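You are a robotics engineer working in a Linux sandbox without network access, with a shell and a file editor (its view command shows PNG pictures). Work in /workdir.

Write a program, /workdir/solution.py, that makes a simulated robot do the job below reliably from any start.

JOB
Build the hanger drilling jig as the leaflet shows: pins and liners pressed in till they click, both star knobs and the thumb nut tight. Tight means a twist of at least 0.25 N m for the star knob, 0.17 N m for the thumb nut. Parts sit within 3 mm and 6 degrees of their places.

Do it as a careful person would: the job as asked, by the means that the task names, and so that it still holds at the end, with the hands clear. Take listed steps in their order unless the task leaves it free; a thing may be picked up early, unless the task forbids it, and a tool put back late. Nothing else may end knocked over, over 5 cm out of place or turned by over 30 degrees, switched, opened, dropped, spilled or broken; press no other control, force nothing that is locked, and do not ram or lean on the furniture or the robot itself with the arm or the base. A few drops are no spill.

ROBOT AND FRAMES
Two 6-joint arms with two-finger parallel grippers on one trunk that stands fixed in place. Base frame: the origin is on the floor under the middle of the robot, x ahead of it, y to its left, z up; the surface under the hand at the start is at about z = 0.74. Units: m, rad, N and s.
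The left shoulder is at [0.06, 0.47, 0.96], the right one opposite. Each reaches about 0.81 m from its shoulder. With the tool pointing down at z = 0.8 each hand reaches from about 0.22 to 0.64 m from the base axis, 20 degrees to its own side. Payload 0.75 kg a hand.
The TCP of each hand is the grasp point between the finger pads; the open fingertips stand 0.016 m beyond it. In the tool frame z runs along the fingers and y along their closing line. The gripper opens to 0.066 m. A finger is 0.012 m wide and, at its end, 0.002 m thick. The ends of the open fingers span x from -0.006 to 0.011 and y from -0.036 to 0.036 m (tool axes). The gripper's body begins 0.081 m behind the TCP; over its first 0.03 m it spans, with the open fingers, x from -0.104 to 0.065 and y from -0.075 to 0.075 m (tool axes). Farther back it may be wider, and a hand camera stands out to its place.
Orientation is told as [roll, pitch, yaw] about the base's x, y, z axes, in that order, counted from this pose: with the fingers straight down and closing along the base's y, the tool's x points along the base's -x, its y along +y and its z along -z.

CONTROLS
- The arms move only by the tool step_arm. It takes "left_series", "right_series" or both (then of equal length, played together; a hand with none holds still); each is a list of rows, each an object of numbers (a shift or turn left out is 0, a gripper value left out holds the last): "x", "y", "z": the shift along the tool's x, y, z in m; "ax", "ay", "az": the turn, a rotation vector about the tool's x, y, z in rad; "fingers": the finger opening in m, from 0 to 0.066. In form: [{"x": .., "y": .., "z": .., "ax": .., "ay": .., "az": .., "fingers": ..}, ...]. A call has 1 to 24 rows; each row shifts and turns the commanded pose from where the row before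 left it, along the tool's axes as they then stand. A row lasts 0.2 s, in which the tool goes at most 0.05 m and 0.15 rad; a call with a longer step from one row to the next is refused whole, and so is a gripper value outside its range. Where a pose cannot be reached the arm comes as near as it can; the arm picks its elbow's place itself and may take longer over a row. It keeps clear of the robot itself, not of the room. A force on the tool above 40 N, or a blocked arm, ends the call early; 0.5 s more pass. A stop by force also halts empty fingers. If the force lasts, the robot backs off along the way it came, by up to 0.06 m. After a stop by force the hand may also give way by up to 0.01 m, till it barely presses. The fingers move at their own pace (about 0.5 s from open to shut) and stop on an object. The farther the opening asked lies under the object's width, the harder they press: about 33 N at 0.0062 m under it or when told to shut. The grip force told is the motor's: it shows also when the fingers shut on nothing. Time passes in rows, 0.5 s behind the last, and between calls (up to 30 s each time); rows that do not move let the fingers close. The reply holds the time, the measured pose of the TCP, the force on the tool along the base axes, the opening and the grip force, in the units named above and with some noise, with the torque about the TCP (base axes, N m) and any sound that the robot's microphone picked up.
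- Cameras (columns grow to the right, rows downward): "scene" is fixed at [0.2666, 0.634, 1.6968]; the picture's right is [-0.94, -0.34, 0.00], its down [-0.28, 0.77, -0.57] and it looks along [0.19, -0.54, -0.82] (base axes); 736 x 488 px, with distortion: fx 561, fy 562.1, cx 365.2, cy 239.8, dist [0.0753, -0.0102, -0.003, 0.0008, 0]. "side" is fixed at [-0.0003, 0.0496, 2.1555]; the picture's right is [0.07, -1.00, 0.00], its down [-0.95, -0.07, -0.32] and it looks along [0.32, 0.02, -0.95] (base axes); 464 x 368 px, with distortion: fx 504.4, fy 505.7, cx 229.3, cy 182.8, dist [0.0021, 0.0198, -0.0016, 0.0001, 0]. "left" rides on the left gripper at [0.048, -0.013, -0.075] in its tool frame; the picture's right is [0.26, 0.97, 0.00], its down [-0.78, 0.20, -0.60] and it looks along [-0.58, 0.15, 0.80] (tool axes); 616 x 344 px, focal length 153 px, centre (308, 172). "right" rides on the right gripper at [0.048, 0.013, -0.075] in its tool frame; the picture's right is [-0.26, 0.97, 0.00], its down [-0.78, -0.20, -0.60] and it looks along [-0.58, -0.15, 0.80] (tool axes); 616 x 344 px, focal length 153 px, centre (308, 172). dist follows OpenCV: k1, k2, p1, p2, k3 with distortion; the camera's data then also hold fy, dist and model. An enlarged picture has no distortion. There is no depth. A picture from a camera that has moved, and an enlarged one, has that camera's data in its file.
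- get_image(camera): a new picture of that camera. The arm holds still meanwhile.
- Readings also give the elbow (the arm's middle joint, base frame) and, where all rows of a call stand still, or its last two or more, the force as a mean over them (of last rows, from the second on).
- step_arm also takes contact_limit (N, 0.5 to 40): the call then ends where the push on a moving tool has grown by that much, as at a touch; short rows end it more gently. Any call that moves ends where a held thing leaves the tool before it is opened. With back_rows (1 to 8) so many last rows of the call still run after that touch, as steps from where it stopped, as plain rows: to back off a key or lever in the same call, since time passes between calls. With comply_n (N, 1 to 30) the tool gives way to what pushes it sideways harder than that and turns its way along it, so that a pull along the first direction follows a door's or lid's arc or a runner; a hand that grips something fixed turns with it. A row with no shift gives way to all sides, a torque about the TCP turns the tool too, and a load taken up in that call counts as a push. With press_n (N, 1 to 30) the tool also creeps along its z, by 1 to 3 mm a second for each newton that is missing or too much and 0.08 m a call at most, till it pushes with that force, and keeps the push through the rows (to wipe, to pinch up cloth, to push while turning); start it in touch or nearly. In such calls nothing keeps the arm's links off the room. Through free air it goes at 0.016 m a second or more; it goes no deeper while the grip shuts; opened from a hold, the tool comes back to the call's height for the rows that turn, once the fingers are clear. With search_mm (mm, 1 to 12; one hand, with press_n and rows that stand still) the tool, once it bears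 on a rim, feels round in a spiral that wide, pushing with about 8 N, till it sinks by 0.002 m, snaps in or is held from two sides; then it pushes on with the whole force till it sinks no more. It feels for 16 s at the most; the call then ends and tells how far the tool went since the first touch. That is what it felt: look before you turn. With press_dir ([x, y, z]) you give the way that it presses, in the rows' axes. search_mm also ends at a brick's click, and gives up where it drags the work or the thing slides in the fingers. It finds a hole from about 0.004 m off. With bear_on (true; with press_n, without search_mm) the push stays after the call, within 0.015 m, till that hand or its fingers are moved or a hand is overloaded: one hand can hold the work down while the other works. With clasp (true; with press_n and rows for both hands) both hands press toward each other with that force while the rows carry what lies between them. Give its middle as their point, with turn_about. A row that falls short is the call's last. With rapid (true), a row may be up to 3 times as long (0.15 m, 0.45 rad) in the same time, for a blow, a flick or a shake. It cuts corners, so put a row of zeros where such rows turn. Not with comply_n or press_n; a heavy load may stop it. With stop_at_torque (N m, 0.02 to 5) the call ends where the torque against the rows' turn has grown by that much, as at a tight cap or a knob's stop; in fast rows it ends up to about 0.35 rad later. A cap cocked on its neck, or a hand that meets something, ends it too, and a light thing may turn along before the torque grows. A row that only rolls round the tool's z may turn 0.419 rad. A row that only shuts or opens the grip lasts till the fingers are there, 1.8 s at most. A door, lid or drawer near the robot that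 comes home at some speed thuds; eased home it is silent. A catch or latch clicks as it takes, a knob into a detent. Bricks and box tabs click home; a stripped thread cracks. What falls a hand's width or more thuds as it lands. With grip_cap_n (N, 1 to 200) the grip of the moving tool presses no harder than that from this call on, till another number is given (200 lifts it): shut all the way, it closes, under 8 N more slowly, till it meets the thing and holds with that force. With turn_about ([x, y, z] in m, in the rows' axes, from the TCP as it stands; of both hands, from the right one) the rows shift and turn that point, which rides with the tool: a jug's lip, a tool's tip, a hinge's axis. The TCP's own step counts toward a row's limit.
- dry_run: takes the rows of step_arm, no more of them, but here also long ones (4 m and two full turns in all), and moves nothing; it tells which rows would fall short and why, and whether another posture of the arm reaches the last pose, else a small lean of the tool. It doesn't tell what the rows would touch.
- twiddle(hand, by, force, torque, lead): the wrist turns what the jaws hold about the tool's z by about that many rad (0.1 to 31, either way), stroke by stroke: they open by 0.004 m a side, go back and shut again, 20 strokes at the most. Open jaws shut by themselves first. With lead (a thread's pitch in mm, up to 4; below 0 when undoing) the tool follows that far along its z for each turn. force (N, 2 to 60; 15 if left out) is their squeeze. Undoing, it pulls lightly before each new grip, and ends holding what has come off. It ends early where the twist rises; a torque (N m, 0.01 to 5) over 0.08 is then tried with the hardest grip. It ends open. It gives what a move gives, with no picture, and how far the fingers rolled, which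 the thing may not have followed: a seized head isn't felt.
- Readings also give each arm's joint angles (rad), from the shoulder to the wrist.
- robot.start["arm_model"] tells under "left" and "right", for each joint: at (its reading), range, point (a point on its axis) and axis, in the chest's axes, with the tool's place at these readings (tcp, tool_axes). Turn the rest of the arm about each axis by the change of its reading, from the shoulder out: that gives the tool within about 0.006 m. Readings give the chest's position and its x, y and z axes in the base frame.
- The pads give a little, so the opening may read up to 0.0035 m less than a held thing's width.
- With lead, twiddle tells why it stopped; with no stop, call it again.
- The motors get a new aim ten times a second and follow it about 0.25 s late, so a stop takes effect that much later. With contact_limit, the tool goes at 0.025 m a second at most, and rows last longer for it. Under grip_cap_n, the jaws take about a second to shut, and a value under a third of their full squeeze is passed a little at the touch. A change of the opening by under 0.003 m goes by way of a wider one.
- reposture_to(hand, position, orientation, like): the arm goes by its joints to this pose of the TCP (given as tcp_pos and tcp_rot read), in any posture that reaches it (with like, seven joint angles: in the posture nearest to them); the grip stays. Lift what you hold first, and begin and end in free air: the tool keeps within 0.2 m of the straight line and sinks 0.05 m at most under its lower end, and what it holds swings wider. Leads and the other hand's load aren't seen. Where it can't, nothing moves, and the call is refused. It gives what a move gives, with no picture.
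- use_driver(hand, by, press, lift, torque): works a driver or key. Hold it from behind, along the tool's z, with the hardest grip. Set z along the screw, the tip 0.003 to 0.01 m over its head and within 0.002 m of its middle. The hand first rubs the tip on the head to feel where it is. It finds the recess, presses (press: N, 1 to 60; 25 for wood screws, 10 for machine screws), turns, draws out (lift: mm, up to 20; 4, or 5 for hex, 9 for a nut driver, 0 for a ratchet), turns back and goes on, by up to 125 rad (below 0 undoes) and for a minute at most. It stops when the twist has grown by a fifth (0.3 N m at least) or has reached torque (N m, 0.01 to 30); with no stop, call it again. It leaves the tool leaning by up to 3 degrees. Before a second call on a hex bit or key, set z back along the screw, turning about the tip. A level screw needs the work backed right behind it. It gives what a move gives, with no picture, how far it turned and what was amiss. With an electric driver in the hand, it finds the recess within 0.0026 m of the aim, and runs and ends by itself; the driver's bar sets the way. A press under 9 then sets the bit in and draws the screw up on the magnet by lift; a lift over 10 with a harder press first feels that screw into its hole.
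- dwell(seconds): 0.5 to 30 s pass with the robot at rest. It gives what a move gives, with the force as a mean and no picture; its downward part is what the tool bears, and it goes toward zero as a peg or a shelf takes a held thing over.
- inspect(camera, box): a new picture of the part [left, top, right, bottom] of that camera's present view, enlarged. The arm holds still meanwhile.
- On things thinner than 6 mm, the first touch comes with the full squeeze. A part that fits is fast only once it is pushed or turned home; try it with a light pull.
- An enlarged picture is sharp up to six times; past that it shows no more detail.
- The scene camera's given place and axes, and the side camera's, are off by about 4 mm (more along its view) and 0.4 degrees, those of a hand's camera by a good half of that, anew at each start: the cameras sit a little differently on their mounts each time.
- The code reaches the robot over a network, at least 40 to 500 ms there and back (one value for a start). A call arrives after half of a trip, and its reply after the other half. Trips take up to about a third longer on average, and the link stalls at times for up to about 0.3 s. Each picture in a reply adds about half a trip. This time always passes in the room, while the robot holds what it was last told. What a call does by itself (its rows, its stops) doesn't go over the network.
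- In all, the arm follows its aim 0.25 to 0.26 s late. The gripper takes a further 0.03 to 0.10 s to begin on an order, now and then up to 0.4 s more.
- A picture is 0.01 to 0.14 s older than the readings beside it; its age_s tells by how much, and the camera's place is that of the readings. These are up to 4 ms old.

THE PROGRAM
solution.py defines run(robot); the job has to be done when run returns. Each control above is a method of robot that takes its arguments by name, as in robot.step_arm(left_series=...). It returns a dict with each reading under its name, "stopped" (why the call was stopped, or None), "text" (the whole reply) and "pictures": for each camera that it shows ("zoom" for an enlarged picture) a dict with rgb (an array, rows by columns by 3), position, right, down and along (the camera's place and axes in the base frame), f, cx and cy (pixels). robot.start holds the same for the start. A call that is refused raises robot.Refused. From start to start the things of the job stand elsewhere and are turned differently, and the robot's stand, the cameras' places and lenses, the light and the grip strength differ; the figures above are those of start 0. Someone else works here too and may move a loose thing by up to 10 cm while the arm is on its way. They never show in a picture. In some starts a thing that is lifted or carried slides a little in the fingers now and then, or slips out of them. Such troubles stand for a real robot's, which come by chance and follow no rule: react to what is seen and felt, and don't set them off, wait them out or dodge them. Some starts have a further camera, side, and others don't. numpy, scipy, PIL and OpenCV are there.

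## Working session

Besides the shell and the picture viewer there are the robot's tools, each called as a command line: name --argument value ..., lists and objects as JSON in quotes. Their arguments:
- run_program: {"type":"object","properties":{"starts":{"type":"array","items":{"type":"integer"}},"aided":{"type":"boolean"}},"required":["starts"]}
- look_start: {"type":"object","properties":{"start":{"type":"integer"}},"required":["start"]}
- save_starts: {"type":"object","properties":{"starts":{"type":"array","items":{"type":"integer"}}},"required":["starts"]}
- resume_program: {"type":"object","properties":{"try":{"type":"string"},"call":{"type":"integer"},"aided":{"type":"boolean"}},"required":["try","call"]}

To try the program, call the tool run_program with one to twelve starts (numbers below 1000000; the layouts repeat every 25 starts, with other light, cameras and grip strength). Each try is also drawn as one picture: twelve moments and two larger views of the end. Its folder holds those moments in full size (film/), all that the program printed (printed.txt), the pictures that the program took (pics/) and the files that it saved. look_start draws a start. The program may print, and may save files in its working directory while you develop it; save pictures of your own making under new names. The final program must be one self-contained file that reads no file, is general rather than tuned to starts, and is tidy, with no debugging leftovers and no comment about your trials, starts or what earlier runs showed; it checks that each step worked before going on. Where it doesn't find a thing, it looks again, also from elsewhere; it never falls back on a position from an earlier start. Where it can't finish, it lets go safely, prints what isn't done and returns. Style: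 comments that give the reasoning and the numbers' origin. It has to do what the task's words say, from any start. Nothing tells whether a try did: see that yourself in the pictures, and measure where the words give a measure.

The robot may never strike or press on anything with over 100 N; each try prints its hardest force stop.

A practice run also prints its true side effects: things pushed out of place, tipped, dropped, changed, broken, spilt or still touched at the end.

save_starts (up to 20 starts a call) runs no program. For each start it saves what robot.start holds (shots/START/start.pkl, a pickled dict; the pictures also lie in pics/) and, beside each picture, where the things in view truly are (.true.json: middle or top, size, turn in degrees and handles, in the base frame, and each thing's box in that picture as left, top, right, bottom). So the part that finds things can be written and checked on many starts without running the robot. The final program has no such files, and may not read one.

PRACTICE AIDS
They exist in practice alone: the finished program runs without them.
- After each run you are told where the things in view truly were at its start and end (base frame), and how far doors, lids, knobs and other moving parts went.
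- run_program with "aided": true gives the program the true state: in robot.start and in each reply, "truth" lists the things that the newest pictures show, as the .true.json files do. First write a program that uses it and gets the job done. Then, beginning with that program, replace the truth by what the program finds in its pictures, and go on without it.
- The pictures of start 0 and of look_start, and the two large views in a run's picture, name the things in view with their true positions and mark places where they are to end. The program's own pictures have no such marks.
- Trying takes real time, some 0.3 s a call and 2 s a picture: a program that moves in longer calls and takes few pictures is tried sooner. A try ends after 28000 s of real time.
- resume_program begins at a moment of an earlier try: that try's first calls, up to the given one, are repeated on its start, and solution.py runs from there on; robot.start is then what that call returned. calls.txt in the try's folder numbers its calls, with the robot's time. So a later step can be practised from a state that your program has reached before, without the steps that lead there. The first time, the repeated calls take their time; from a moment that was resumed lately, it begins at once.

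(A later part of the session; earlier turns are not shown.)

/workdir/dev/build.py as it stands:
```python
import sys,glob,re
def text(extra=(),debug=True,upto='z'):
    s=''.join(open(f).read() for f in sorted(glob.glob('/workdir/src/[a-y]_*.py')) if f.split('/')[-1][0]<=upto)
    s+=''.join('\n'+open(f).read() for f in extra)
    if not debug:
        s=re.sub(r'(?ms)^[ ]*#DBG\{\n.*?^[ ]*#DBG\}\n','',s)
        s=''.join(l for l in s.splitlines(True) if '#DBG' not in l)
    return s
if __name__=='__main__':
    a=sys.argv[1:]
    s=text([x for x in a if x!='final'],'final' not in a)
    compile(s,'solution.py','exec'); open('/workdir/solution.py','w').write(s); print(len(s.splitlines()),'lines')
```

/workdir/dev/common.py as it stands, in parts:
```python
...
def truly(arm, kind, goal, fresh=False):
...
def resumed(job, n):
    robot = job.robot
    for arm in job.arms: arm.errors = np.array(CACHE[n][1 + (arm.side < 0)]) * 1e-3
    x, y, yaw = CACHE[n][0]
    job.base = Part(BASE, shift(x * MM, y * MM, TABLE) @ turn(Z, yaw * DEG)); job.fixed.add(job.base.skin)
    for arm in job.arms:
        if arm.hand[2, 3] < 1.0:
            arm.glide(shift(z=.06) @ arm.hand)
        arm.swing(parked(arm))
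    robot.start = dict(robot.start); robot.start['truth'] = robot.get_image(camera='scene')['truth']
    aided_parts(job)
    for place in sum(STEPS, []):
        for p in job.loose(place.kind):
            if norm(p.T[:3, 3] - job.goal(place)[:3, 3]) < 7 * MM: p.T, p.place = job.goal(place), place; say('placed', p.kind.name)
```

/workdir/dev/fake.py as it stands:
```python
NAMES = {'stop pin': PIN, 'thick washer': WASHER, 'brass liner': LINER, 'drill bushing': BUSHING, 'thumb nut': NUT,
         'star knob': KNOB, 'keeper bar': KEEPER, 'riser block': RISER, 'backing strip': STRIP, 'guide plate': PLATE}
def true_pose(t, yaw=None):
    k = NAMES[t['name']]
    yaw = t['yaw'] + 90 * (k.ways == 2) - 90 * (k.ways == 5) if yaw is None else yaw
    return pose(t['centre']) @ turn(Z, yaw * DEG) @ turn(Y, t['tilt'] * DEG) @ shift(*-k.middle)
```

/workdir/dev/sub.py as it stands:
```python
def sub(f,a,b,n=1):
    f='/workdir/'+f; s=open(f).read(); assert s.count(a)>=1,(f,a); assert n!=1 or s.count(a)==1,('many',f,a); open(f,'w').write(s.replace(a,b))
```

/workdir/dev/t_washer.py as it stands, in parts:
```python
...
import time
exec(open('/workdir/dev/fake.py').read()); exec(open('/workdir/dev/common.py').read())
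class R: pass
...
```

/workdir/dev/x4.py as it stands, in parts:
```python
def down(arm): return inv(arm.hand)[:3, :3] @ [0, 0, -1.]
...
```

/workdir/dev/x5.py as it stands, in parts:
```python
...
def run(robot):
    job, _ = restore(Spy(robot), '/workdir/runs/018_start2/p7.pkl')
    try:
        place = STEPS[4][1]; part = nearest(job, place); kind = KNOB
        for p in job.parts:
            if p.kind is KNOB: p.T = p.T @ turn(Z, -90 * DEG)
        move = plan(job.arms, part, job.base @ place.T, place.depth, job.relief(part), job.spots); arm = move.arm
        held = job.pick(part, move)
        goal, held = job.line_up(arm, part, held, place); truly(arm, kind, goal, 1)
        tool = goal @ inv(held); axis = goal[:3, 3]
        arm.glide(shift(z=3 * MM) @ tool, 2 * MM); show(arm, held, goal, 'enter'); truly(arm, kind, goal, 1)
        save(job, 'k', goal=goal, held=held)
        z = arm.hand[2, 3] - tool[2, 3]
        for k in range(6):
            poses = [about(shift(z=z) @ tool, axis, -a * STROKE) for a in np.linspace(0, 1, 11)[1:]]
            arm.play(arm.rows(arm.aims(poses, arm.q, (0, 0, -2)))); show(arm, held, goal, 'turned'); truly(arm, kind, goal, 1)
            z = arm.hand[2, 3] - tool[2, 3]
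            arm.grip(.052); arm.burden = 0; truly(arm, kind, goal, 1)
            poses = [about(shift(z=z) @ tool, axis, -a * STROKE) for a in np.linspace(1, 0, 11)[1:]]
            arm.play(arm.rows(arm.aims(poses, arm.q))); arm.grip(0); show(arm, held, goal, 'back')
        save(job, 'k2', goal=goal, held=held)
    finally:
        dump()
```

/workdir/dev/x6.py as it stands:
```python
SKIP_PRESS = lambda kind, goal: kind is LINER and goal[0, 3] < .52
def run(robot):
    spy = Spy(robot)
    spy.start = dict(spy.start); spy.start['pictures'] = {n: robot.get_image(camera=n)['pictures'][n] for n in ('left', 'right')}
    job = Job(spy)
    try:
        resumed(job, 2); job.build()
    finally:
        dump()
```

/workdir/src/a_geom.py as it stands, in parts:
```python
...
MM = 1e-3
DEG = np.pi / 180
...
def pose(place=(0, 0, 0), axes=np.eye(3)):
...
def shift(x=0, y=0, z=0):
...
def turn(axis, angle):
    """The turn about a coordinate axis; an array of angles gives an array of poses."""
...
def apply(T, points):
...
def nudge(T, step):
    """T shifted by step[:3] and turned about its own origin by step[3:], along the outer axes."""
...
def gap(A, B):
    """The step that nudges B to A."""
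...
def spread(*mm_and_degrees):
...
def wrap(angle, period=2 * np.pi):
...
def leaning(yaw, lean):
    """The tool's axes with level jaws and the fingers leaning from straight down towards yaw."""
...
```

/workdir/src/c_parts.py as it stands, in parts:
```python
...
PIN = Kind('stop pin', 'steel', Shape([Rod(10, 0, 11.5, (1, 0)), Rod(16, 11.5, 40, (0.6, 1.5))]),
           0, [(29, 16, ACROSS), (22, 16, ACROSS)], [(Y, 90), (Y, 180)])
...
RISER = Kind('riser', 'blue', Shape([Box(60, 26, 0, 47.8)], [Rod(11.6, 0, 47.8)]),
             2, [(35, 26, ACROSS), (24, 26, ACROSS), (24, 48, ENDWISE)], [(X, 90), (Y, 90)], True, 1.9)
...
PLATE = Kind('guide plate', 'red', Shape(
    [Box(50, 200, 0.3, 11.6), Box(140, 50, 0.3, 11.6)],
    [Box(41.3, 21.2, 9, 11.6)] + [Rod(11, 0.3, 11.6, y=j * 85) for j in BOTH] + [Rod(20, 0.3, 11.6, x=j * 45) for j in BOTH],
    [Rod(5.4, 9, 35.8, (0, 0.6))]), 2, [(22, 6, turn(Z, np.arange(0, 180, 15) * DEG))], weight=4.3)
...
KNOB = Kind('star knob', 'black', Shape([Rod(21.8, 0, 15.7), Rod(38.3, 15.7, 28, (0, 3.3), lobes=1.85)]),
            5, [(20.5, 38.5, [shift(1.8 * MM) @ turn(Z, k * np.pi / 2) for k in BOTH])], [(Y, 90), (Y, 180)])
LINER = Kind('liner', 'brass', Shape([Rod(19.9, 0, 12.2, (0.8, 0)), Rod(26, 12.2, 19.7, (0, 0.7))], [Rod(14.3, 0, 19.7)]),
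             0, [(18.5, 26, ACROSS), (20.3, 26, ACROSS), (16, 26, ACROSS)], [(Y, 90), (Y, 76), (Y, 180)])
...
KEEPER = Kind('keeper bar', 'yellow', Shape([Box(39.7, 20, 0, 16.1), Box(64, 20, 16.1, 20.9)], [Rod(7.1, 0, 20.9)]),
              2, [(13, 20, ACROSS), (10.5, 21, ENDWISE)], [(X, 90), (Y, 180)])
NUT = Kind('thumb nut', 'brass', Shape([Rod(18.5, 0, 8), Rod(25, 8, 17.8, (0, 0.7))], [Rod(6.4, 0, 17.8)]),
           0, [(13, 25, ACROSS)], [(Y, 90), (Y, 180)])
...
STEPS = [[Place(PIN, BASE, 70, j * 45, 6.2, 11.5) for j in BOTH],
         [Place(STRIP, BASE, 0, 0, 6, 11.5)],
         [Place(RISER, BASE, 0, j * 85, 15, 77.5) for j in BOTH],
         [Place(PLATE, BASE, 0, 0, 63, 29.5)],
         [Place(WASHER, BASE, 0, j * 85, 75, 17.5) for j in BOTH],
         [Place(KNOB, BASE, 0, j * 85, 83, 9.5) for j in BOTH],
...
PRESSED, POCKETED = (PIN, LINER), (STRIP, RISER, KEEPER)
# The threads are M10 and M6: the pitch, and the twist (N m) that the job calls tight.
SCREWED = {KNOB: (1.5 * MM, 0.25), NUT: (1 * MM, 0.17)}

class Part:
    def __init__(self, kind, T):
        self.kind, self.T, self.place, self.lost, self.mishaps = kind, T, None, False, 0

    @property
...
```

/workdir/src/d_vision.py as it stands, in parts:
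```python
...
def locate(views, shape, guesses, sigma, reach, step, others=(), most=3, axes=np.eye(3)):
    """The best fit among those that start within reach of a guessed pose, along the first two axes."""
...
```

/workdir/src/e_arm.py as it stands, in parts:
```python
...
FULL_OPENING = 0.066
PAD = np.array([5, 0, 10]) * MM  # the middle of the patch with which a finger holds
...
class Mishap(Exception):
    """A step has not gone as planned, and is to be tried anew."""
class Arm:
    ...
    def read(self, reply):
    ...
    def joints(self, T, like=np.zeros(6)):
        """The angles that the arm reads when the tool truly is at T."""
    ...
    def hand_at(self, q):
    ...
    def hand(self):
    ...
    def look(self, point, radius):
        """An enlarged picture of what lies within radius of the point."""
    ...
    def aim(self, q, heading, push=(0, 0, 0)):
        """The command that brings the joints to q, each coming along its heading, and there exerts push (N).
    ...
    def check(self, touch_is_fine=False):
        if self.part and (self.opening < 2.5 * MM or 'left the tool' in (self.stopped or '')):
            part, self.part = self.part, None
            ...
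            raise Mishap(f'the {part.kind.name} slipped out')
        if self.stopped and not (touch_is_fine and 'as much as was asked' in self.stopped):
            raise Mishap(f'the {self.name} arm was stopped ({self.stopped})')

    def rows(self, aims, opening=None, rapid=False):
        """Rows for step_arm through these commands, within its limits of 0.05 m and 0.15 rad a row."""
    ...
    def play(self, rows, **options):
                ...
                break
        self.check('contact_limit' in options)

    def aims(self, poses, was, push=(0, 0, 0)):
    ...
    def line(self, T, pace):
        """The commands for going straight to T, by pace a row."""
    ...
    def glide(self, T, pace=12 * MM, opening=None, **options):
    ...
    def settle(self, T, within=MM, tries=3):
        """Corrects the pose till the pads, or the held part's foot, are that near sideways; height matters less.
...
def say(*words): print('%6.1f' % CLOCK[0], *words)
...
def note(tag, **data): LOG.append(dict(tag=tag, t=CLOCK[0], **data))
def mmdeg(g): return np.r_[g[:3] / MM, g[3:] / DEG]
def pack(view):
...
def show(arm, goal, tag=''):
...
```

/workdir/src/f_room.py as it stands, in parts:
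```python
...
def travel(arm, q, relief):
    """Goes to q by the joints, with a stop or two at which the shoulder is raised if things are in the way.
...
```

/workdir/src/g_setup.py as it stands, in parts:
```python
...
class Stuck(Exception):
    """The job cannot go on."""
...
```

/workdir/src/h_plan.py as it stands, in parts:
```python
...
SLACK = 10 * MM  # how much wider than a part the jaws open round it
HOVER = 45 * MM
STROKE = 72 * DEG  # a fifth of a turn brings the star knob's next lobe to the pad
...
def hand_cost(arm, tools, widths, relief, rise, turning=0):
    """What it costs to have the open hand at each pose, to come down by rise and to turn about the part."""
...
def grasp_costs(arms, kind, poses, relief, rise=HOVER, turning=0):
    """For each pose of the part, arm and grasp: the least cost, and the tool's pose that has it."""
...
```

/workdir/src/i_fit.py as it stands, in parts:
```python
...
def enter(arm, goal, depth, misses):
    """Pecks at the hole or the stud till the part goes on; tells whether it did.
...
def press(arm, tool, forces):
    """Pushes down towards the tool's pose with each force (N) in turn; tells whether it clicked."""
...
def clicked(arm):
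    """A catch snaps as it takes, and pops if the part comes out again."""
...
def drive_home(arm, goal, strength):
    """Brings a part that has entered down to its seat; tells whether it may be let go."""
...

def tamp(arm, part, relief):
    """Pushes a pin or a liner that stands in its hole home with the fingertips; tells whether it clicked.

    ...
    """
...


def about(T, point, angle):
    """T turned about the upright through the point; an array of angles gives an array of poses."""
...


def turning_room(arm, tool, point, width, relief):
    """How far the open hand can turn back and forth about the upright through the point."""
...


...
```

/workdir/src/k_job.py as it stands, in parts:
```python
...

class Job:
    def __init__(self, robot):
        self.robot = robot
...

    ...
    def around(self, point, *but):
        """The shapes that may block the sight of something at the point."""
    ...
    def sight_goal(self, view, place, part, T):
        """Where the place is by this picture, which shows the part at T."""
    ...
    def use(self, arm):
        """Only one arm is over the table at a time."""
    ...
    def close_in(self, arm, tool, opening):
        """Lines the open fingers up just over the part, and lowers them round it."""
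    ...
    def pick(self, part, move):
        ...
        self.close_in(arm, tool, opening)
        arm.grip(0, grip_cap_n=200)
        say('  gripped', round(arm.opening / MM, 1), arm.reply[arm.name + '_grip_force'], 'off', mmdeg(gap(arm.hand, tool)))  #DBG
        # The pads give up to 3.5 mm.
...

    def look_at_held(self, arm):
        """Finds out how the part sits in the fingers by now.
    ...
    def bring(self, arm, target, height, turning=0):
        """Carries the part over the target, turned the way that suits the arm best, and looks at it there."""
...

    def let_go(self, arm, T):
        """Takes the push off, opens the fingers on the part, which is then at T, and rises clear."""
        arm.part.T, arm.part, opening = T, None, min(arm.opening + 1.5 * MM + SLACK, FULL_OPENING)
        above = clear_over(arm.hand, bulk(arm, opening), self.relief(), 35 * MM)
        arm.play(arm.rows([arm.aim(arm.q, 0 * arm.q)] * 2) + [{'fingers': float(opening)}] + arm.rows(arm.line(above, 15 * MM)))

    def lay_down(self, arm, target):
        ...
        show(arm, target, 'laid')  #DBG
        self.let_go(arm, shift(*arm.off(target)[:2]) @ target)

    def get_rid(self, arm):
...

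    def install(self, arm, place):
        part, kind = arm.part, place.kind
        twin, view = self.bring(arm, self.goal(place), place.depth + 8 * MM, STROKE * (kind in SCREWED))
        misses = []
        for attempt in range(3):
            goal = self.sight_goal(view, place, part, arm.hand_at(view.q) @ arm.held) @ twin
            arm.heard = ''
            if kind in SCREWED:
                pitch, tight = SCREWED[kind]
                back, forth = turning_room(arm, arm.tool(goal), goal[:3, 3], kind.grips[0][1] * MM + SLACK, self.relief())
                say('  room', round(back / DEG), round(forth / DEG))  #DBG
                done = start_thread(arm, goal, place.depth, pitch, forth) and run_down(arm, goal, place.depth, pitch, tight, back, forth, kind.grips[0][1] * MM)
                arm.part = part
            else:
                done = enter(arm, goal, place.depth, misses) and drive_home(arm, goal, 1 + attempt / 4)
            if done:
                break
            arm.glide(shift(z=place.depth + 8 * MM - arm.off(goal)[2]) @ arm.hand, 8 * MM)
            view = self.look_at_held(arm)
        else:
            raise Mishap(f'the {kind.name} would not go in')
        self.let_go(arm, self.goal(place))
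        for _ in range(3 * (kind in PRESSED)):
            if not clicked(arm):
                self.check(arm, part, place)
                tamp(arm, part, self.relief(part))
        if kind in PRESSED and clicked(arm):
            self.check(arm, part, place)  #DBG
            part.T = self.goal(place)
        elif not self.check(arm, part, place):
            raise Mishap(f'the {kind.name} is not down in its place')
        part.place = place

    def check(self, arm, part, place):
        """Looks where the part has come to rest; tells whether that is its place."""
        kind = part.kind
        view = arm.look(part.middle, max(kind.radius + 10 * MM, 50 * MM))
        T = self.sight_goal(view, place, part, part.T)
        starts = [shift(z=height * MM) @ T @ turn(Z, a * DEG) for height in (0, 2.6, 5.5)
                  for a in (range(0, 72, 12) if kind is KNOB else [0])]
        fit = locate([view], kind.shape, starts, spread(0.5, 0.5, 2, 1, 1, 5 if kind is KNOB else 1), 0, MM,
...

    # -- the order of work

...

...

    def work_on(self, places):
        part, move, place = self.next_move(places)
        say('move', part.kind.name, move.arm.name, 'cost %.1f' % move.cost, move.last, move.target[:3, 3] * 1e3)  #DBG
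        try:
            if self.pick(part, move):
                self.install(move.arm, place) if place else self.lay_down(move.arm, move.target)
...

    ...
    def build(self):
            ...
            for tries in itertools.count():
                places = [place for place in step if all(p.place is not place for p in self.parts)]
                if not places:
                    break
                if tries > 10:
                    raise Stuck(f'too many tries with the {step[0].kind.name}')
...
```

```bash
cd /workdir && python3 - <<'E'
import sys,re; sys.path.insert(0,'dev')
from sub import sub
s=open('src/i_fit.py').read()
s=s[:s.index('def turning_room')]+'''def turning_room(arm, kind, tool, point, relief):
    """The least and the greatest angle by which the open hand can turn about the upright through the point."""
    angles = np.arange(-8, 9) * STROKE / 4
    fine = hand_cost(arm, about(tool, point, angles), np.full(17, kind.grips[0][1] * MM + 3 * MM), relief, 0) < 14
    return [sign * STROKE / 4 * np.argmin(np.r_[side, False]) for sign, side in ((-1, fine[7::-1]), (1, fine[9:]))]


def arc(arm, tool, point, angle, step, push=(0, 0, 0)):
    """Rows that swing the hand round the upright through the point, to that angle from the tool's pose."""
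    now = gap(arm.hand, tool)[5]
    angles = np.linspace(now, angle, int(abs(angle - now) / step) + 2)[1:]
    return arm.rows(arm.aims(about(tool, point, angles), arm.q, push), rapid=step > 0.15)


def start_thread(arm, goal, depth, room):
    """Sets the part on its stud and turns it; a light pull tells whether the thread has taken it."""
    arm.glide(arm.tool(goal, depth + 3 * MM), 6 * MM)
    arm.settle(arm.tool(goal, depth + 3 * MM), 0.8 * MM, 4)
    arm.glide(arm.tool(goal, depth - 2 * MM), 2 * MM)
    show(arm, goal, 'set')  #DBG
    arm.play(arc(arm, arm.tool(goal, depth), goal[:3, 3], room[0], 0.13, (0, 0, -2)))
    show(arm, goal, 'turned')  #DBG
    low = arm.hand
    arm.glide(shift(z=5 * MM) @ low, 2 * MM)
    show(arm, goal, 'pulled')  #DBG
    return arm.hand[2, 3] - low[2, 3] < 2 * MM


def run_down(arm, kind, tool, point, rise, room):
    """Screws down a part that is still rise over its seat; tells whether it ended tight.

    tool is the grip on the seated part. The base is too far off for the fingers to stand upright
    over the studs, so instead of twiddling, the whole hand swings round the stud, leaning.
    """
    pitch, tight, squeeze = SCREWED[kind]
    width, (end, start) = kind.grips[0][1] * MM, room
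    tool = shift(*(point - apply(tool, PAD))[:2]) @ tool
    # After whole tenths of a turn the pads meet a lobe and a hollow of the star knob again.
    span = min(start - end, 3 * STROKE) // (STROKE / 2 - 1e-6) * STROKE / 2

    def stroke(span, step, opening, twist):
        grip = shift(z=max(rise, 0)) @ tool
        arm.play([{'fingers': width + 13 * MM}] + arc(arm, grip, point, end + span, 0.4) + [{'fingers': opening}], rapid=True)
        say('    back', mmdeg(gap(arm.hand, about(grip, point, end + span))), 'F', arm.force, 'M', arm.torque * 10, 'w %.1f' % (arm.opening / MM), arm.reply[arm.name + '_grip_force'])  #DBG
        if abs(arm.opening - width) > 5 * MM:
            raise Mishap(f'the fingers came off the {kind.name}')
        arm.play(arc(arm, grip, point, end, step), rapid=step > 0.15, stop_at_torque=twist)
        say('    fore', mmdeg(gap(arm.hand, about(grip, point, end))), 'F', arm.force, 'M', arm.torque * 10, 'w %.1f' % (arm.opening / MM), 'rise %.1f' % (rise / MM))  #DBG
        return bool(arm.stopped)

    # Fast strokes stop late, so their grip is light enough to slip; the last ones are slow and firm.
    while rise > -1.5 * pitch and not stroke(span, 0.4, width - squeeze, 0.7 * tight):
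        rise -= pitch * span / (2 * np.pi)
    truly(arm, kind, tool, 1)  #DBG
    return any(stroke(min(span, STROKE), 0.05, 0.0, 1.5 * tight) for _ in range(5))
'''
open('src/i_fit.py','w').write(s)
sub('src/c_parts.py','''# The threads are M10 and M6: the pitch, and the twist (N m) that the job calls tight.
SCREWED = {KNOB: (1.5 * MM, 0.25), NUT: (1 * MM, 0.17)}''','''# The threads are M10 and M6: the pitch, the twist (N m) that the job calls tight, and how far
# under its width the part is gripped while it runs down (about 5 N a millimetre).
SCREWED = {KNOB: (1.5 * MM, 0.25, 2.5 * MM), NUT: (1 * MM, 0.17, 5 * MM)}''')
sub('src/c_parts.py','''    def __init__(self, kind, T):
        self.kind, self.T, self.place, self.lost, self.mishaps = kind, T, None, False, 0
''','''    """place: where it has been put in. home: it is also down, clicked or tight."""

    def __init__(self, kind, T):
        self.kind, self.T, self.place, self.home, self.lost, self.mishaps = kind, T, None, False, False, 0
''')
sub('src/e_arm.py',"self.check('contact_limit' in options)","self.check('contact_limit' in options or 'stop_at_torque' in options)")
sub('src/e_arm.py',"""not (touch_is_fine and 'as much as was asked' in self.stopped)""","""not (touch_is_fine and ('as much as was asked' in self.stopped or 'torque' in self.stopped))""")
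s=open('src/k_job.py').read()
a,b=s.index('    def install('),s.index('    # -- the order of work')
s=s[:a]+'''    def install(self, arm, place):
        part, kind = arm.part, place.kind
        twin, view = self.bring(arm, self.goal(place), place.depth + 8 * MM, STROKE * (kind in SCREWED))
        misses = []
        for attempt in range(3):
            goal = self.sight_goal(view, place, part, arm.hand_at(view.q) @ arm.held) @ twin
            arm.heard, tool = '', arm.tool(goal)
            if kind in SCREWED:
                room = turning_room(arm, kind, tool, goal[:3, 3], self.relief())
                say('  room', np.array(room) / DEG)  #DBG
                if start_thread(arm, goal, place.depth, room):
                    break
            elif enter(arm, goal, place.depth, misses) and drive_home(arm, goal, 1 + attempt / 4):
                break
            arm.glide(shift(z=place.depth + 8 * MM - arm.off(goal)[2]) @ arm.hand, 8 * MM)
            view = self.look_at_held(arm)
        else:
            raise Mishap(f'the {kind.name} would not go in')
        part.T, part.place, arm.part = self.goal(place), place, None
        if kind in SCREWED:
            self.tighten(arm, part, tool, goal[:3, 3], place.depth - kind.grips[0][1] * 0, room)
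        else:
            self.let_go(arm)
            self.check(arm, part, kind not in PRESSED or clicked(arm))

    def tighten(self, arm, part, tool, point, rise, room):
        try:
            tight = run_down(arm, part.kind, tool, point, rise, room)
        finally:
            self.let_go(arm, part.kind.grips[0][1] * MM)
        self.check(arm, part, tight)

    def finish(self, part):
        """Presses or screws home a part that stands in its place."""
        kind, relief = part.kind, self.relief(part)
        if kind in PRESSED:
            cost, tool, arm = min(((*tamping(arm, part, relief), arm) for arm in self.arms), key=lambda t: t[0] + 2 * (t[2] is not self.out))
        else:
            costs, tools = grasp_costs(self.arms, kind, self.goal(part.place)[None], relief, HOVER, STROKE)
            best = np.unravel_index((costs + self.dice.random(costs.shape)).argmin(), costs.shape)
            cost, tool, arm = costs[best], tools[best], self.arms[best[1]]
        if not np.isfinite(cost):
            raise Stuck(f'no way was found to get at the {kind.name}')
        self.use(arm)
        travel(arm, arm.joints(shift(z=HOVER) @ tool), self.relief())
        arm.heard = ''
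        off = self.look_at_placed(arm, part)
        tool, rise = shift(*off[:2]) @ tool, np.clip(off[2], 0, part.place.depth)
        if kind in PRESSED:
            # One that bears the whole push without a click is home already, if it looks so.
            tamp(arm, kind, tool)
            self.check(arm, part, True)
        else:
            point = shift(*off[:2]) @ self.goal(part.place)
            self.close_in(arm, shift(z=rise) @ tool, kind.grips[0][1] * MM + 13 * MM)
            self.tighten(arm, part, tool, point[:3, 3], rise, turning_room(arm, kind, tool, point[:3, 3], relief))

    def look_at_placed(self, arm, part):
        """Looks where the part has come to rest; gives its offset from its place."""
        kind, place = part.kind, part.place
        view = arm.look(part.middle, max(kind.radius + 10 * MM, 50 * MM))
        T = self.sight_goal(view, place, part, part.T)
        starts = [shift(z=height * MM) @ T @ turn(Z, a * DEG) for height in (0, 2.6, 5.5, 9)
                  for a in (range(0, 72, 12) if kind is KNOB else [0])]
        fit = locate([view], kind.shape, starts, spread(0.5, 0.5, 2, 1, 1, 5 if kind is KNOB else 1), 0, MM,
                     self.around(part.middle, part), most=6)
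        say('  CHECK', mmdeg(gap(fit.T, T)), '%.2f' % fit.score, fit.count)  #DBG
        note('check', kind=kind.name, view=pack(view), T=fit.T, was=T)  #DBG
        truly(arm, kind, T)  #DBG
        if fit.score < 0.3:
            part.place, part.lost = None, True
            raise Mishap(f'the {kind.name} is not seen in its place')
        part.T = fit.T
        return gap(fit.T, T)

    def check(self, arm, part, fast):
        """The part is home if it is fast, as far as that was felt or heard, and is seen to be down."""
        kind, off = part.kind, self.look_at_placed(arm, part)
        part.home = fast and off[2] < (1.5 if kind in (RISER, KEEPER) else 2.5) * MM and norm(off[3:5]) < 4 * DEG
        if part.home:
            # The plate has some play on its studs, and the later parts go by the plate.
            part.T = nudge(self.goal(part.place), off * [1, 1, 0, 0, 0, 1] * (kind is PLATE))
        elif kind not in (*PRESSED, *SCREWED):
            part.place = None
            raise Mishap(f'the {kind.name} is not down in its place')

'''+s[b:]
open('src/k_job.py','w').write(s)
sub('src/k_job.py',"place.depth - kind.grips[0][1] * 0, room","place.depth, room")
sub('src/k_job.py','''    def let_go(self, arm, T):
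        """Takes the push off, opens the fingers on the part, which is then at T, and rises clear."""
        arm.part.T, arm.part, opening = T, None, min(arm.opening + 1.5 * MM + SLACK, FULL_OPENING)
''','''    def let_go(self, arm, width=0):
        """Takes the push off, opens the fingers and rises clear."""
        opening = min(max(arm.opening, width) + 1.5 * MM + SLACK, FULL_OPENING)
''')
sub('src/k_job.py','''        self.let_go(arm, shift(*arm.off(target)[:2]) @ target)
''','''        arm.part.T, arm.part = shift(*arm.off(target)[:2]) @ target, None
        self.let_go(arm)
''')
sub('src/k_job.py','''    def work_on(self, places):
''','''    def work_on(self, places):
        for part in self.parts:
            if part.place and not part.home:
                return self.finish(part)
''')
sub('src/k_job.py',"if all(p.place is not place for p in self.parts)]","if not any(p.place is place and p.home for p in self.parts)]")
s=open('src/i_fit.py').read()
a,b=s.index('def tamp('),s.index('def about(')
s=s[:a]+'''TAMPING = {PIN: 3 * MM, LINER: 18 * MM}  # the fingertips stand on a pin's middle, and on both sides of a liner's bore


def tamping(arm, part, relief):
    """The least cost of standing the fingertips on a pin or a liner, and the tool's pose for it."""
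    top = apply(part.T, 2 * part.kind.middle)
    tools = np.array([pose(top) @ leaning(yaw * DEG, lean * DEG) @ shift(-10.5 * MM * (lean > 0), 0, -16 * MM)
                      for yaw in range(0, 360, 15) for lean in range(-40, 50, 5)])
    cost = hand_cost(arm, shift(z=-4 * MM) @ tools, np.full(len(tools), TAMPING[part.kind] - SLACK), relief, 30 * MM)
    return cost.min(), tools[cost.argmin()]


def tamp(arm, kind, tool):
    """Pushes a pin or a liner that stands in its hole home with the fingertips."""
    arm.play([{'fingers': TAMPING[kind]}] + arm.rows(arm.line(shift(z=3 * MM) @ tool, 8 * MM)))
    arm.settle(shift(z=3 * MM) @ tool)
    arm.glide(shift(z=-2 * MM) @ tool, 2 * MM)
    press(arm, shift(z=-4 * MM) @ tool, (9, 14, 19, 24))
    arm.play(arm.rows([arm.aim(arm.q, 0 * arm.q)] * 2 + arm.line(shift(z=40 * MM) @ tool, 12 * MM)))


'''+s[b:]
open('src/i_fit.py','w').write(s)
sub('dev/common.py',"p.T, p.place = job.goal(place), place;","p.T, p.place, p.home = job.goal(place), place, True;")
sub('src/k_job.py',"        arm.grip(0, grip_cap_n=200)\n","        arm.grip(0)\n")
sub('src/k_job.py',"                if tries > 10:","                if tries > MOST_TRIES:")
sub('src/k_job.py',"class Job:\n","MOST_TRIES = 10\n\n\nclass Job:\n")
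E
sed -i 's/^def run(robot):/MOST_TRIES = 4\ndef run(robot):/' dev/x6.py; python3 dev/build.py dev/fake.py dev/common.py dev/x6.py
```

```text
1598 lines
```

resume_program --try "027_start2" --call 172 --aided true

```text
start 2: the program crashed; ended at 221 s after 6 calls; force stops 0; side effects: none; picture: runs/029_start2/film.png
truly, at the start (base frame, m): backing strip middle [0.324, 0.209, 0.746], turned 70.0 degrees; guide plate middle [0.532, 0.259, 0.758], turned -15.0 degrees; riser block middle [0.297, 0.369, 0.764], turned -29.0 degrees; thick washer middle [0.324, -0.042, 0.744], turned 168.0 degrees; drill bushing middle [0.336, 0.109, 0.758], turned 138.0 degrees; riser block middle [0.32, 0.285, 0.764], turned -82.0 degrees; thick washer middle [0.317, -0.207, 0.744], turned -135.0 degrees; drill bushing middle [0.331, -0.272, 0.758], turned 37.0 degrees; keeper bar middle [0.398, -0.076, 0.751], turned -11.0 degrees; stop pin middle [0.382, 0.136, 0.76], turned 83.0 degrees; star knob middle [0.514, -0.273, 0.754], turned -38.0 degrees; brass liner middle [0.4, -0.178, 0.75], turned -135.0 degrees; stop pin middle [0.483, -0.071, 0.76], turned 0.0 degrees; star knob middle [0.317, 0.017, 0.754], turned 98.0 degrees; brass liner middle [0.371, 0.005, 0.75], turned -107.0 degrees; thumb nut middle [0.324, -0.131, 0.749], turned 83.0 degrees
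truly, at the end (base frame, m): backing strip middle [0.519, 0.07, 0.752], turned -90.0 degrees; guide plate middle [0.52, 0.07, 0.822], turned -90.0 degrees; riser block middle [0.52, 0.155, 0.779], turned -90.0 degrees; thick washer middle [0.52, 0.155, 0.82], turned 0.0 degrees; drill bushing middle [0.336, 0.109, 0.758], turned 138.0 degrees; riser block middle [0.519, -0.015, 0.779], turned 90.0 degrees; thick washer middle [0.317, -0.207, 0.744], turned -135.0 degrees; drill bushing middle [0.331, -0.272, 0.758], turned 37.0 degrees; keeper bar middle [0.398, -0.076, 0.751], turned -11.0 degrees; stop pin middle [0.59, 0.115, 0.766], turned 158.0 degrees; star knob middle [0.514, -0.273, 0.754], turned -38.0 degrees; brass liner middle [0.4, -0.178, 0.75], turned -135.0 degrees; star knob middle [0.317, 0.017, 0.754], turned 98.0 degrees; brass liner middle [0.371, 0.005, 0.75], turned -107.0 degrees; thumb nut middle [0.324, -0.131, 0.749], turned 83.0 degrees; combination spanner middle [0.36, -0.605, 0.757], turned -90.0 degrees
 220.7 real seconds 7
Traceback (most recent call last):
  File "solution.py", line 1596, in run
    resumed(job, 2); job.build()
    ~~~~~~~^^^^^^^^
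  File "solution.py", line 1584, in resumed
    aided_parts(job)
    ~~~~~~~~~~~^^^^^
  File "solution.py", line 1538, in aided_parts
    job.parts = [Part(NAMES[t['name']], shift(*off) @ true_pose(t)) for t in things.values()]
                      ~~~~~^^^^^^^^^^^
KeyError: 'combination spanner'
```

```bash
cd /workdir && python3 - <<'E'
import sys,re; sys.path.insert(0,'dev')
from sub import sub
sub('dev/common.py',"for t in things.values()]","for t in things.values() if t['name'] in NAMES]")
sub('dev/common.py',"    for place in sum(STEPS, []):\n","    for place in sum(STEPS, []):\n        if place.kind is PIN and len([p for p in job.parts if p.kind is PIN]) < 2 and all(norm(p.T[:3, 3] - job.goal(place)[:3, 3]) > .01 for p in job.parts): job.parts.append(Part(PIN, job.goal(place)))\n")
E
python3 dev/build.py dev/fake.py dev/common.py dev/x6.py
```

```text
1599 lines
```

resume_program --try "027_start2" --call 172 --aided true

```text
start 2: the program crashed; ended at 435 s after 120 calls; force stops 1, the hardest at 40 N; side effects: none; picture: runs/030_start2/film.png
truly, at the start (base frame, m): backing strip middle [0.324, 0.209, 0.746], turned 70.0 degrees; guide plate middle [0.532, 0.259, 0.758], turned -15.0 degrees; riser block middle [0.297, 0.369, 0.764], turned -29.0 degrees; thick washer middle [0.324, -0.042, 0.744], turned 168.0 degrees; drill bushing middle [0.336, 0.109, 0.758], turned 138.0 degrees; riser block middle [0.32, 0.285, 0.764], turned -82.0 degrees; thick washer middle [0.317, -0.207, 0.744], turned -135.0 degrees; drill bushing middle [0.331, -0.272, 0.758], turned 37.0 degrees; keeper bar middle [0.398, -0.076, 0.751], turned -11.0 degrees; stop pin middle [0.382, 0.136, 0.76], turned 83.0 degrees; star knob middle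 [0.514, -0.273, 0.754], turned -38.0 degrees; brass liner middle [0.4, -0.178, 0.75], turned -135.0 degrees; stop pin middle [0.483, -0.071, 0.76], turned 0.0 degrees; star knob middle [0.317, 0.017, 0.754], turned 98.0 degrees; brass liner middle [0.371, 0.005, 0.75], turned -107.0 degrees; thumb nut middle [0.324, -0.131, 0.749], turned 83.0 degrees
truly, at the end (base frame, m): backing strip middle [0.519, 0.07, 0.752], turned -90.0 degrees; guide plate middle [0.52, 0.07, 0.822], turned -90.0 degrees; riser block middle [0.52, 0.155, 0.779], turned -90.0 degrees; thick washer middle [0.52, 0.155, 0.82], turned 0.0 degrees; drill bushing middle [0.336, 0.109, 0.758], turned 138.0 degrees; riser block middle [0.519, -0.015, 0.779], turned 90.0 degrees; thick washer middle [0.52, -0.015, 0.82], turned -92.0 degrees; drill bushing middle [0.331, -0.272, 0.758], turned 37.0 degrees; keeper bar middle [0.398, -0.076, 0.751], turned -11.0 degrees; stop pin middle [0.59, 0.115, 0.766], turned 158.0 degrees; star knob middle [0.514, -0.273, 0.754], turned -38.0 degrees; brass liner middle [0.4, -0.178, 0.75], turned -135.0 degrees; stop pin middle [0.59, 0.025, 0.766], turned 13.0 degrees; star knob middle [0.521, 0.156, 0.838], turned 151.0 degrees; brass liner middle [0.371, 0.005, 0.75], turned -107.0 degrees; thumb nut middle [0.324, -0.131, 0.749], turned 83.0 degrees
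-9. ] 0.69 202
 391.2    truth [0.521, 0.156, 0.838] 153.0 0
 398.3     back [ 1.   2.7 -0.7  0.6  0.1 -0.8] F [-13.5  12.9   1.1] M [-1.7 -0.5 -5.8] w 39.5 18.7
 399.4    >> stopped in row 3 (left hand): the torque grew by the amount asked; the commanded pose is now the measured one []
 399.4     fore [  11.5    8.9    0.6    0.5    0.1 -161.2] F [-8.6  8.  -4.8] M [-3.8 -4.7 -5.1] w 35.4 rise 0.9
 399.4    truth [0.521, 0.156, 0.838] 153.0 0
 403.4     back [-0.  -0.4 -0.5 -0.1  0.2  0.4] F [-9.2  5.4  0.4] M [-0.3 -0.1  4.4] w 39.4 31.9
 409.9    >> stopped in row 24 (left hand): the force on the tool passed its limit at 40 N (the readings are from after the stop); the commanded pose is now the measured one []
Trying again: the left arm was stopped (stopped in row 24 (left hand): the force on the tool passed its limit at 40 N (the readings are from after the stop); the commanded pose is now the measured one).
 416.5   holder [ 0.1 -0.2  0.1  0.1 -0.1  0.1] 0.82 181
 416.5   CHECK [ 0.1  0.4  1.  -0.   0.4 -9.6] 0.72 199
 416.5    truth [0.521, 0.156, 0.838] 152.0 0
 424.3     back [-1.8 -0.9 -1.4 -0.2  0.2 -0.9] F [11.2 -7.7  0.6] M [ 0.4  2.4 -5.7] w 39.4 18.0
 425.4    >> stopped in row 3 (left hand): the torque grew by the amount asked; the commanded pose is now the measured one []
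 425.4     fore [  13.8    9.5   -1.3    0.6   -0.  -160. ] F [16.  -6.7 -0.4] M [-2.5 -0.5 -5.6] w 36.1 rise 1.0
 425.4    truth [0.521, 0.156, 0.838] 151.0 0
 430.0     back [-0.4 -0.2 -1.4 -0.1 -0.   0.5] F [ 16.3 -12.3  -0.3] M [0.6 2.4 4. ] w 39.6 32.9
 432.2    >> stopped in row 7 (left hand): the torque grew by the amount asked; the commanded pose is now the measured one []
 432.2     fore [ 4.  -3.4 -1.5 -0.4  0.  57.1] F [ 7.6 -4.7  1.5] M [ 0.9  2.1 -1.4] w 38.0 rise 1.0
 435.0   holder [ 0.3  0.   0.5  0.1 -0.  -0.1] 0.73 371
 435.0   CHECK [ -0.    0.2   0.9   0.5   0.1 -11.4] 0.71 201
 435.0    truth [0.521, 0.156, 0.838] 151.0 0
 435.0 real seconds 295
Traceback (most recent call last):
  File "solution.py", line 1597, in run
    resumed(job, 2); job.build()
                     ~~~~~~~~~^^
  File "solution.py", line 1518, in build
    raise Stuck(f'too many tries with the {step[0].kind.name}')
<run_path>.Stuck: too many tries with the star knob
```

```bash
cd /workdir && sed -n 1,110p runs/030_start2/printed.txt | cut -c1-170 | grep -v "place cost\|placed\|holder" | head -90
```

```text
 220.7 move washer right cost 6.3 True [526.6 -26.1 815. ]
 225.3 pick washer right lean 25 q [ 1.   0.3  2.2 -0.9  0.5  1.7] seen [-1.9  0.6  0.5 -0.  -0.1  0. ] 0.72
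 231.9   gripped 23.5 33.2 off [-0.4 -0.7 -0.4 -0.1  0.2 -0.2]
 236.3   held [ 1.  -1.4  0.1 -0.   0.1  0. ] 0.83 153 or [ 1.1 -1.4 -0.1  0.1  0.3 -0.1] 0.83 opening 23.4
 239.6     peck [0. 0.] from [ 0.6  0.6 21.2] [ 0.2 -1.5  8.1 -0.2  0.1 -0.1] F [1.4 0.2 3.2] M [-1.   0.9  1.1] w 23.4
 240.7     down [ 1.2 -0.8  0.9  0.  -0.2 -0.1] F [-3.2 -4.2  8.1] M [-0.9  1.1 -1. ] w 23.3
 242.7   CHECK [-0.1 -0.1  1.3  0.2 -0.5  0. ] 0.75 182
 242.7    truth [0.52, -0.015, 0.82] -92.0 0
 242.7 move star knob left cost 2.0 True [526.8 143.9 823. ]
 248.1 pick star knob left lean 0 q [ 1.1  0.7  1.3 -0.   1.1  0.8] seen [-2.6 -0.3 -0.  -0.   0.  -0.6] 0.71
 252.9   gripped 37.7 32.8 off [-0.  -0.2 -0.3  0.  -0.  -0. ]
 256.2   held [ 1.2  0.8 -0.3  0.6 -0.5 -0.7] 0.65 177 or [ 1.5  0.7 -0.6  0.6 -0.  -1. ] 0.66 opening 37.7
 256.2   room [-144.  144.]
 259.2     set [ 0.5  0.4 10.6  0.1 -0.2  0. ] F [ 3.3 -0.4 10.9] M [-0.3  0.9 -0.9] w 37.7
 263.8     turned [  -0.7   -0.4   10.4   -0.3   -0.2 -144. ] F [ 7.6 -6.9 -0.8] M [ 0.2 -2.6  1.4] w 37.6
 265.1     pulled [  -1.1   -0.3   10.7   -0.4   -0.1 -144.2] F [ -4.4   3.5 -15. ] M [-1.8 -4.2 -2. ] w 37.6
 268.5     back [-1.   0.9 -0.6 -0.1  0.   0.5] F [ 15.2 -10.6  -0.8] M [ 1.3  2.1 -1. ] w 38.7 12.7
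 271.9     fore [-0.5 -1.1 -1.5 -0.1 -0.3  0.4] F [ 16.4 -12.1   0.2] M [3.3 0.8 1. ] w 38.7 rise 9.5
 275.3     back [-1.6 -0.9 -1.4 -0.2 -0.1  0.1] F [ 16.  -12.3   0.7] M [ 3.4  3.3 -1.6] w 40.0 19.3
 278.6     fore [ 0.9  0.7 -2.2  0.1 -0.   0.4] F [ 17.  -12.2  -0.1] M [4.6 1.3 1.1] w 40.0 rise 8.6
 282.1     back [ 0.1 -0.9 -0.4 -0.2 -0.  -0.1] F [ 3.5 -2.5  0.3] M [-0.3 -2.  -1.4] w 38.7 12.9
 285.5     fore [-1.1  1.  -1.4  0.4  0.6  0.5] F [12.8 -9.2  0. ] M [4.  1.9 1.6] w 38.1 rise 7.7
 288.9     back [-0.6 -1.5 -0.5 -0.2  0.1  0.1] F [12.7 -9.  -0.5] M [-0.3  0.7 -1.1] w 39.3 15.8
 291.9     fore [ 0.3  1.5 -1.8  0.1 -0.   0.6] F [ 15.  -12.8  -0.3] M [4.8 0.4 0.8] w 39.1 rise 6.8
 295.1     back [-0.5 -0.3 -0.2 -0.2  0.3  0.1] F [ 15.4 -11.3   0.8] M [ 3.1  3.5 -1.6] w 40.0 19.5
 298.5     fore [-0.   0.5 -1.4  0.3  0.3  0.4] F [ 9.6 -7.4  0.5] M [ 3.7 -0.8  1.2] w 40.0 rise 5.9
 301.7     back [-1.  -0.1 -0.5  0.   0.3  0.2] F [ 15.1 -10.7   0.5] M [ 3.5  3.7 -1.4] w 40.0 19.4
 305.1     fore [ 0.2 -0.2 -1.3  0.3  0.3  0.4] F [ 14.3 -11.1   0.5] M [2.3 1.6 1.2] w 39.9 rise 5.0
 308.5     back [-1.   0.7 -0.8  0.2  0.6 -0.1] F [-1.5  0.4 -1.3] M [-1.4 -3.8 -1.3] w 39.4 15.8
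 313.1     fore [ 0.8 -0.9 -1.6  0.1  0.4  0.4] F [ 16.  -11.9  -0.2] M [2.9 1.6 0.9] w 38.4 rise 4.1
 316.5     back [-0.6  1.5 -1.2  0.4  1.  -0.1] F [ 8.2 -5.5 -0.9] M [ 1.4 -0.6 -1.8] w 38.2 11.7
 321.1     fore [-0.6 -1.4 -1.5  0.1  0.5  0.1] F [ 8.2 -7.2 -0.9] M [ 0.4 -1.9  1.4] w 38.1 rise 3.2
 324.5     back [ 0.3  2.4 -0.3  0.3  0.6  0.2] F [ 9.9 -6.1  0.9] M [ 0.5 -1.3 -1.2] w 38.4 11.8
 328.3     fore [-2.2 -1.8 -0.8  0.2  0.4  0.3] F [ 12.7 -10.2  -0.1] M [2.5 2.5 1.8] w 38.1 rise 2.3
 331.7     back [-0.5 -0.6 -0.6  0.2  0.5  0.2] F [ 9.5 -8.2 -0.5] M [ 3.3  1.1 -1.9] w 40.2 19.2
 333.6    >> stopped in row 6 (left hand): the torque grew by the amount asked; the commanded pose is now the measured one []
 333.6     fore [  8.1  -4.9  -0.5   0.1   0.3 114.7] F [-13.    9.1   0. ] M [-0.1 -2.1 -3.1] w 38.4 rise 1.4
 333.6    truth [0.52, 0.156, 0.838] 164.0 0
 336.9     back [ 0.9  1.8 -1.4  0.1 -0.   1.1] F [ 16.1 -11.1  -0.1] M [1.5 4.1 6.7] w 37.7 32.6
 341.9    >> stopped in row 22 (left hand): the held thing left the tool; the commanded pose is now the measured one []
Trying again: the left arm was stopped (stopped in row 22 (left hand): the held thing left the tool; the commanded pose is now the measured one).
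 347.7   CHECK [ 0.   0.   1.1  0.6  0.4 -7. ] 0.71 203
 347.7    truth [0.52, 0.156, 0.838] 155.0 0
 353.1     back [ 1.2  2.4 -0.7  0.3  0.4  0.1] F [-11.7   9.5   1.2] M [-1.7 -0.6 -1.5] w 38.5 12.1
 354.4    >> stopped in row 3 (left hand): the torque grew by the amount asked; the commanded pose is now the measured one []
 354.4     fore [  21.6    2.    -0.1    3.1   -1.6 -179.6] F [-8.8  7.5 -0.9] M [-1.  -0.2  0.2] w 39.0 rise 1.1
 354.4    truth [0.52, 0.156, 0.838] 155.0 0
 358.2     back [ 0.4 -1.6 -0.7 -0.3  0.2  1.3] F [-12.2   6.    0. ] M [-1.4 -4.7  7.4] w 38.4 32.1
 363.3    >> stopped in row 17 (left hand): the held thing left the tool; the commanded pose is now the measured one []
Trying again: the left arm was stopped (stopped in row 17 (left hand): the held thing left the tool; the commanded pose is now the measured one).
 369.3   CHECK [ 0.1  0.   1.1  0.7  0.4 -7.6] 0.70 203
 369.3    truth [0.52, 0.156, 0.838] 154.0 0
 374.7     back [-0.2  0.8 -0.9  0.4  0.5  0.3] F [-7.7  6.   4.3] M [1.1 1.8 0.2] w 39.0 13.0
 375.9    >> stopped in row 3 (left hand): the torque grew by the amount asked; the commanded pose is now the measured one []
 375.9     fore [ 21.7   0.9  -0.5  -3.1   1.4 179.6] F [-1.2  0.7 -2.2] M [0.5 0.7 2.2] w 36.5 rise 1.1
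 375.9    truth [0.52, 0.156, 0.838] 154.0 0
 379.5     back [ 0.1 -1.6 -0.7 -0.3  0.3  0.9] F [-14.6   8.3  -0.3] M [-2.3 -5.6  7. ] w 38.4 32.2
 384.6    >> stopped in row 17 (left hand): the held thing left the tool; the commanded pose is now the measured one []
Trying again: the left arm was stopped (stopped in row 17 (left hand): the held thing left the tool; the commanded pose is now the measured one).
 391.2   CHECK [ 0.2  0.3  0.9  0.   0.4 -9. ] 0.69 202
 391.2    truth [0.521, 0.156, 0.838] 153.0 0
 398.3     back [ 1.   2.7 -0.7  0.6  0.1 -0.8] F [-13.5  12.9   1.1] M [-1.7 -0.5 -5.8] w 39.5 18.7
 399.4    >> stopped in row 3 (left hand): the torque grew by the amount asked; the commanded pose is now the measured one []
 399.4     fore [  11.5    8.9    0.6    0.5    0.1 -161.2] F [-8.6  8.  -4.8] M [-3.8 -4.7 -5.1] w 35.4 rise 0.9
 399.4    truth [0.521, 0.156, 0.838] 153.0 0
 403.4     back [-0.  -0.4 -0.5 -0.1  0.2  0.4] F [-9.2  5.4  0.4] M [-0.3 -0.1  4.4] w 39.4 31.9
 409.9    >> stopped in row 24 (left hand): the force on the tool passed its limit at 40 N (the readings are from after the stop); the commanded pose is now the measured 
Trying again: the left arm was stopped (stopped in row 24 (left hand): the force on the tool passed its limit at 40 N (the readings are from after the stop); the commande
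 416.5   CHECK [ 0.1  0.4  1.  -0.   0.4 -9.6] 0.72 199
 416.5    truth [0.521, 0.156, 0.838] 152.0 0
 424.3     back [-1.8 -0.9 -1.4 -0.2  0.2 -0.9] F [11.2 -7.7  0.6] M [ 0.4  2.4 -5.7] w 39.4 18.0
 425.4    >> stopped in row 3 (left hand): the torque grew by the amount asked; the commanded pose is now the measured one []
 425.4     fore [  13.8    9.5   -1.3    0.6   -0.  -160. ] F [16.  -6.7 -0.4] M [-2.5 -0.5 -5.6] w 36.1 rise 1.0
 425.4    truth [0.521, 0.156, 0.838] 151.0 0
 430.0     back [-0.4 -0.2 -1.4 -0.1 -0.   0.5] F [ 16.3 -12.3  -0.3] M [0.6 2.4 4. ] w 39.6 32.9
 432.2    >> stopped in row 7 (left hand): the torque grew by the amount asked; the commanded pose is now the measured one []
 432.2     fore [ 4.  -3.4 -1.5 -0.4  0.  57.1] F [ 7.6 -4.7  1.5] M [ 0.9  2.1 -1.4] w 38.0 rise 1.0
 435.0   CHECK [ -0.    0.2   0.9   0.5   0.1 -11.4] 0.71 201
 435.0    truth [0.521, 0.156, 0.838] 151.0 0
 435.0 real seconds 295
Traceback (most recent call last):
  File "solution.py", line 1597, in run
    resumed(job, 2); job.build()
                     ~~~~~~~~~^^
  File "solution.py", line 1518, in build
    raise Stuck(f'too many tries with the {step[0].kind.name}')
```

```bash
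cd /workdir && python3 - <<'E'
import sys,re; sys.path.insert(0,'dev')
from sub import sub
s=open('src/i_fit.py').read()
s=s[:s.index('    pitch, tight, squeeze = SCREWED[kind]\n    width, (end')]+'''    pitch, tight, squeeze = SCREWED[kind]
    width, (end, start) = kind.grips[0][1] * MM, room
    tool = shift(*(point - apply(tool, PAD))[:2]) @ tool
    stops, angle = 0, gap(arm.hand, tool)[5]
    while rise > -3 * pitch:
        grip, begin = shift(z=max(rise, 0)) @ tool, angle
        # Fast strokes would stop late, so they end well before the seat and grip lightly.
        fast = rise > pitch * (1.2 + min(start - end, 3 * STROKE) / (2 * np.pi))
        if not stops or angle - end < 20 * DEG:
            # Going back by whole tenths of a turn, the pads meet a lobe and a hollow of the star
            # knob again. Anywhere else their squeeze alone would twist it by up to 0.6 N m.
            begin += min(start - angle + 5 * DEG, (3 if fast else 2) * STROKE + DEG) // (STROKE / 2) * STROKE / 2
            arm.play([{'fingers': width + 13 * MM}] + arc(arm, grip, point, begin, 0.4)
                     + [{'fingers': width - squeeze if fast else 0.0}], rapid=True)
            say('    back', mmdeg(gap(arm.hand, about(grip, point, begin))), 'F', arm.force, 'M', arm.torque * 10, 'w %.1f' % (arm.opening / MM), arm.reply[arm.name + '_grip_force'])  #DBG
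        if abs(arm.opening - width) > 4 * MM:
            return False
        step = 0.04 if stops else 0.4 if fast else 0.1
        arm.play(arc(arm, grip, point, end, step), rapid=step > 0.15, stop_at_torque=1.15 * tight)
        angle = gap(arm.hand, tool)[5]
        rise -= pitch * (begin - angle) / (2 * np.pi)
        say('    fore', mmdeg(gap(arm.hand, about(grip, point, angle))), 'F', arm.force, 'M', arm.torque * 10, 'w %.1f' % (arm.opening / MM), 'turned %d rise %.1f' % ((begin - angle) / DEG, rise / MM))  #DBG
        if arm.stopped: truly(arm, kind, tool, 1)  #DBG
        # A push from the side can pass for a twist, so the stop has to come twice at the same angle.
        if arm.stopped and (stops and begin - angle < 20 * DEG or fast and kind is KNOB):
            return not fast
        stops = stops + 1 if arm.stopped else 0
    return False
'''
open('src/i_fit.py','w').write(s)
sub('src/k_job.py',"""            point = shift(*off[:2]) @ self.goal(part.place)
""","""            point = shift(*off[:2]) @ self.goal(part.place)
            tool = about(tool, point[:3, 3], wrap(off[5], STROKE / 2) * (kind is KNOB))
""")
E
python3 dev/build.py dev/fake.py dev/common.py dev/x6.py
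```

```text
1607 lines
```

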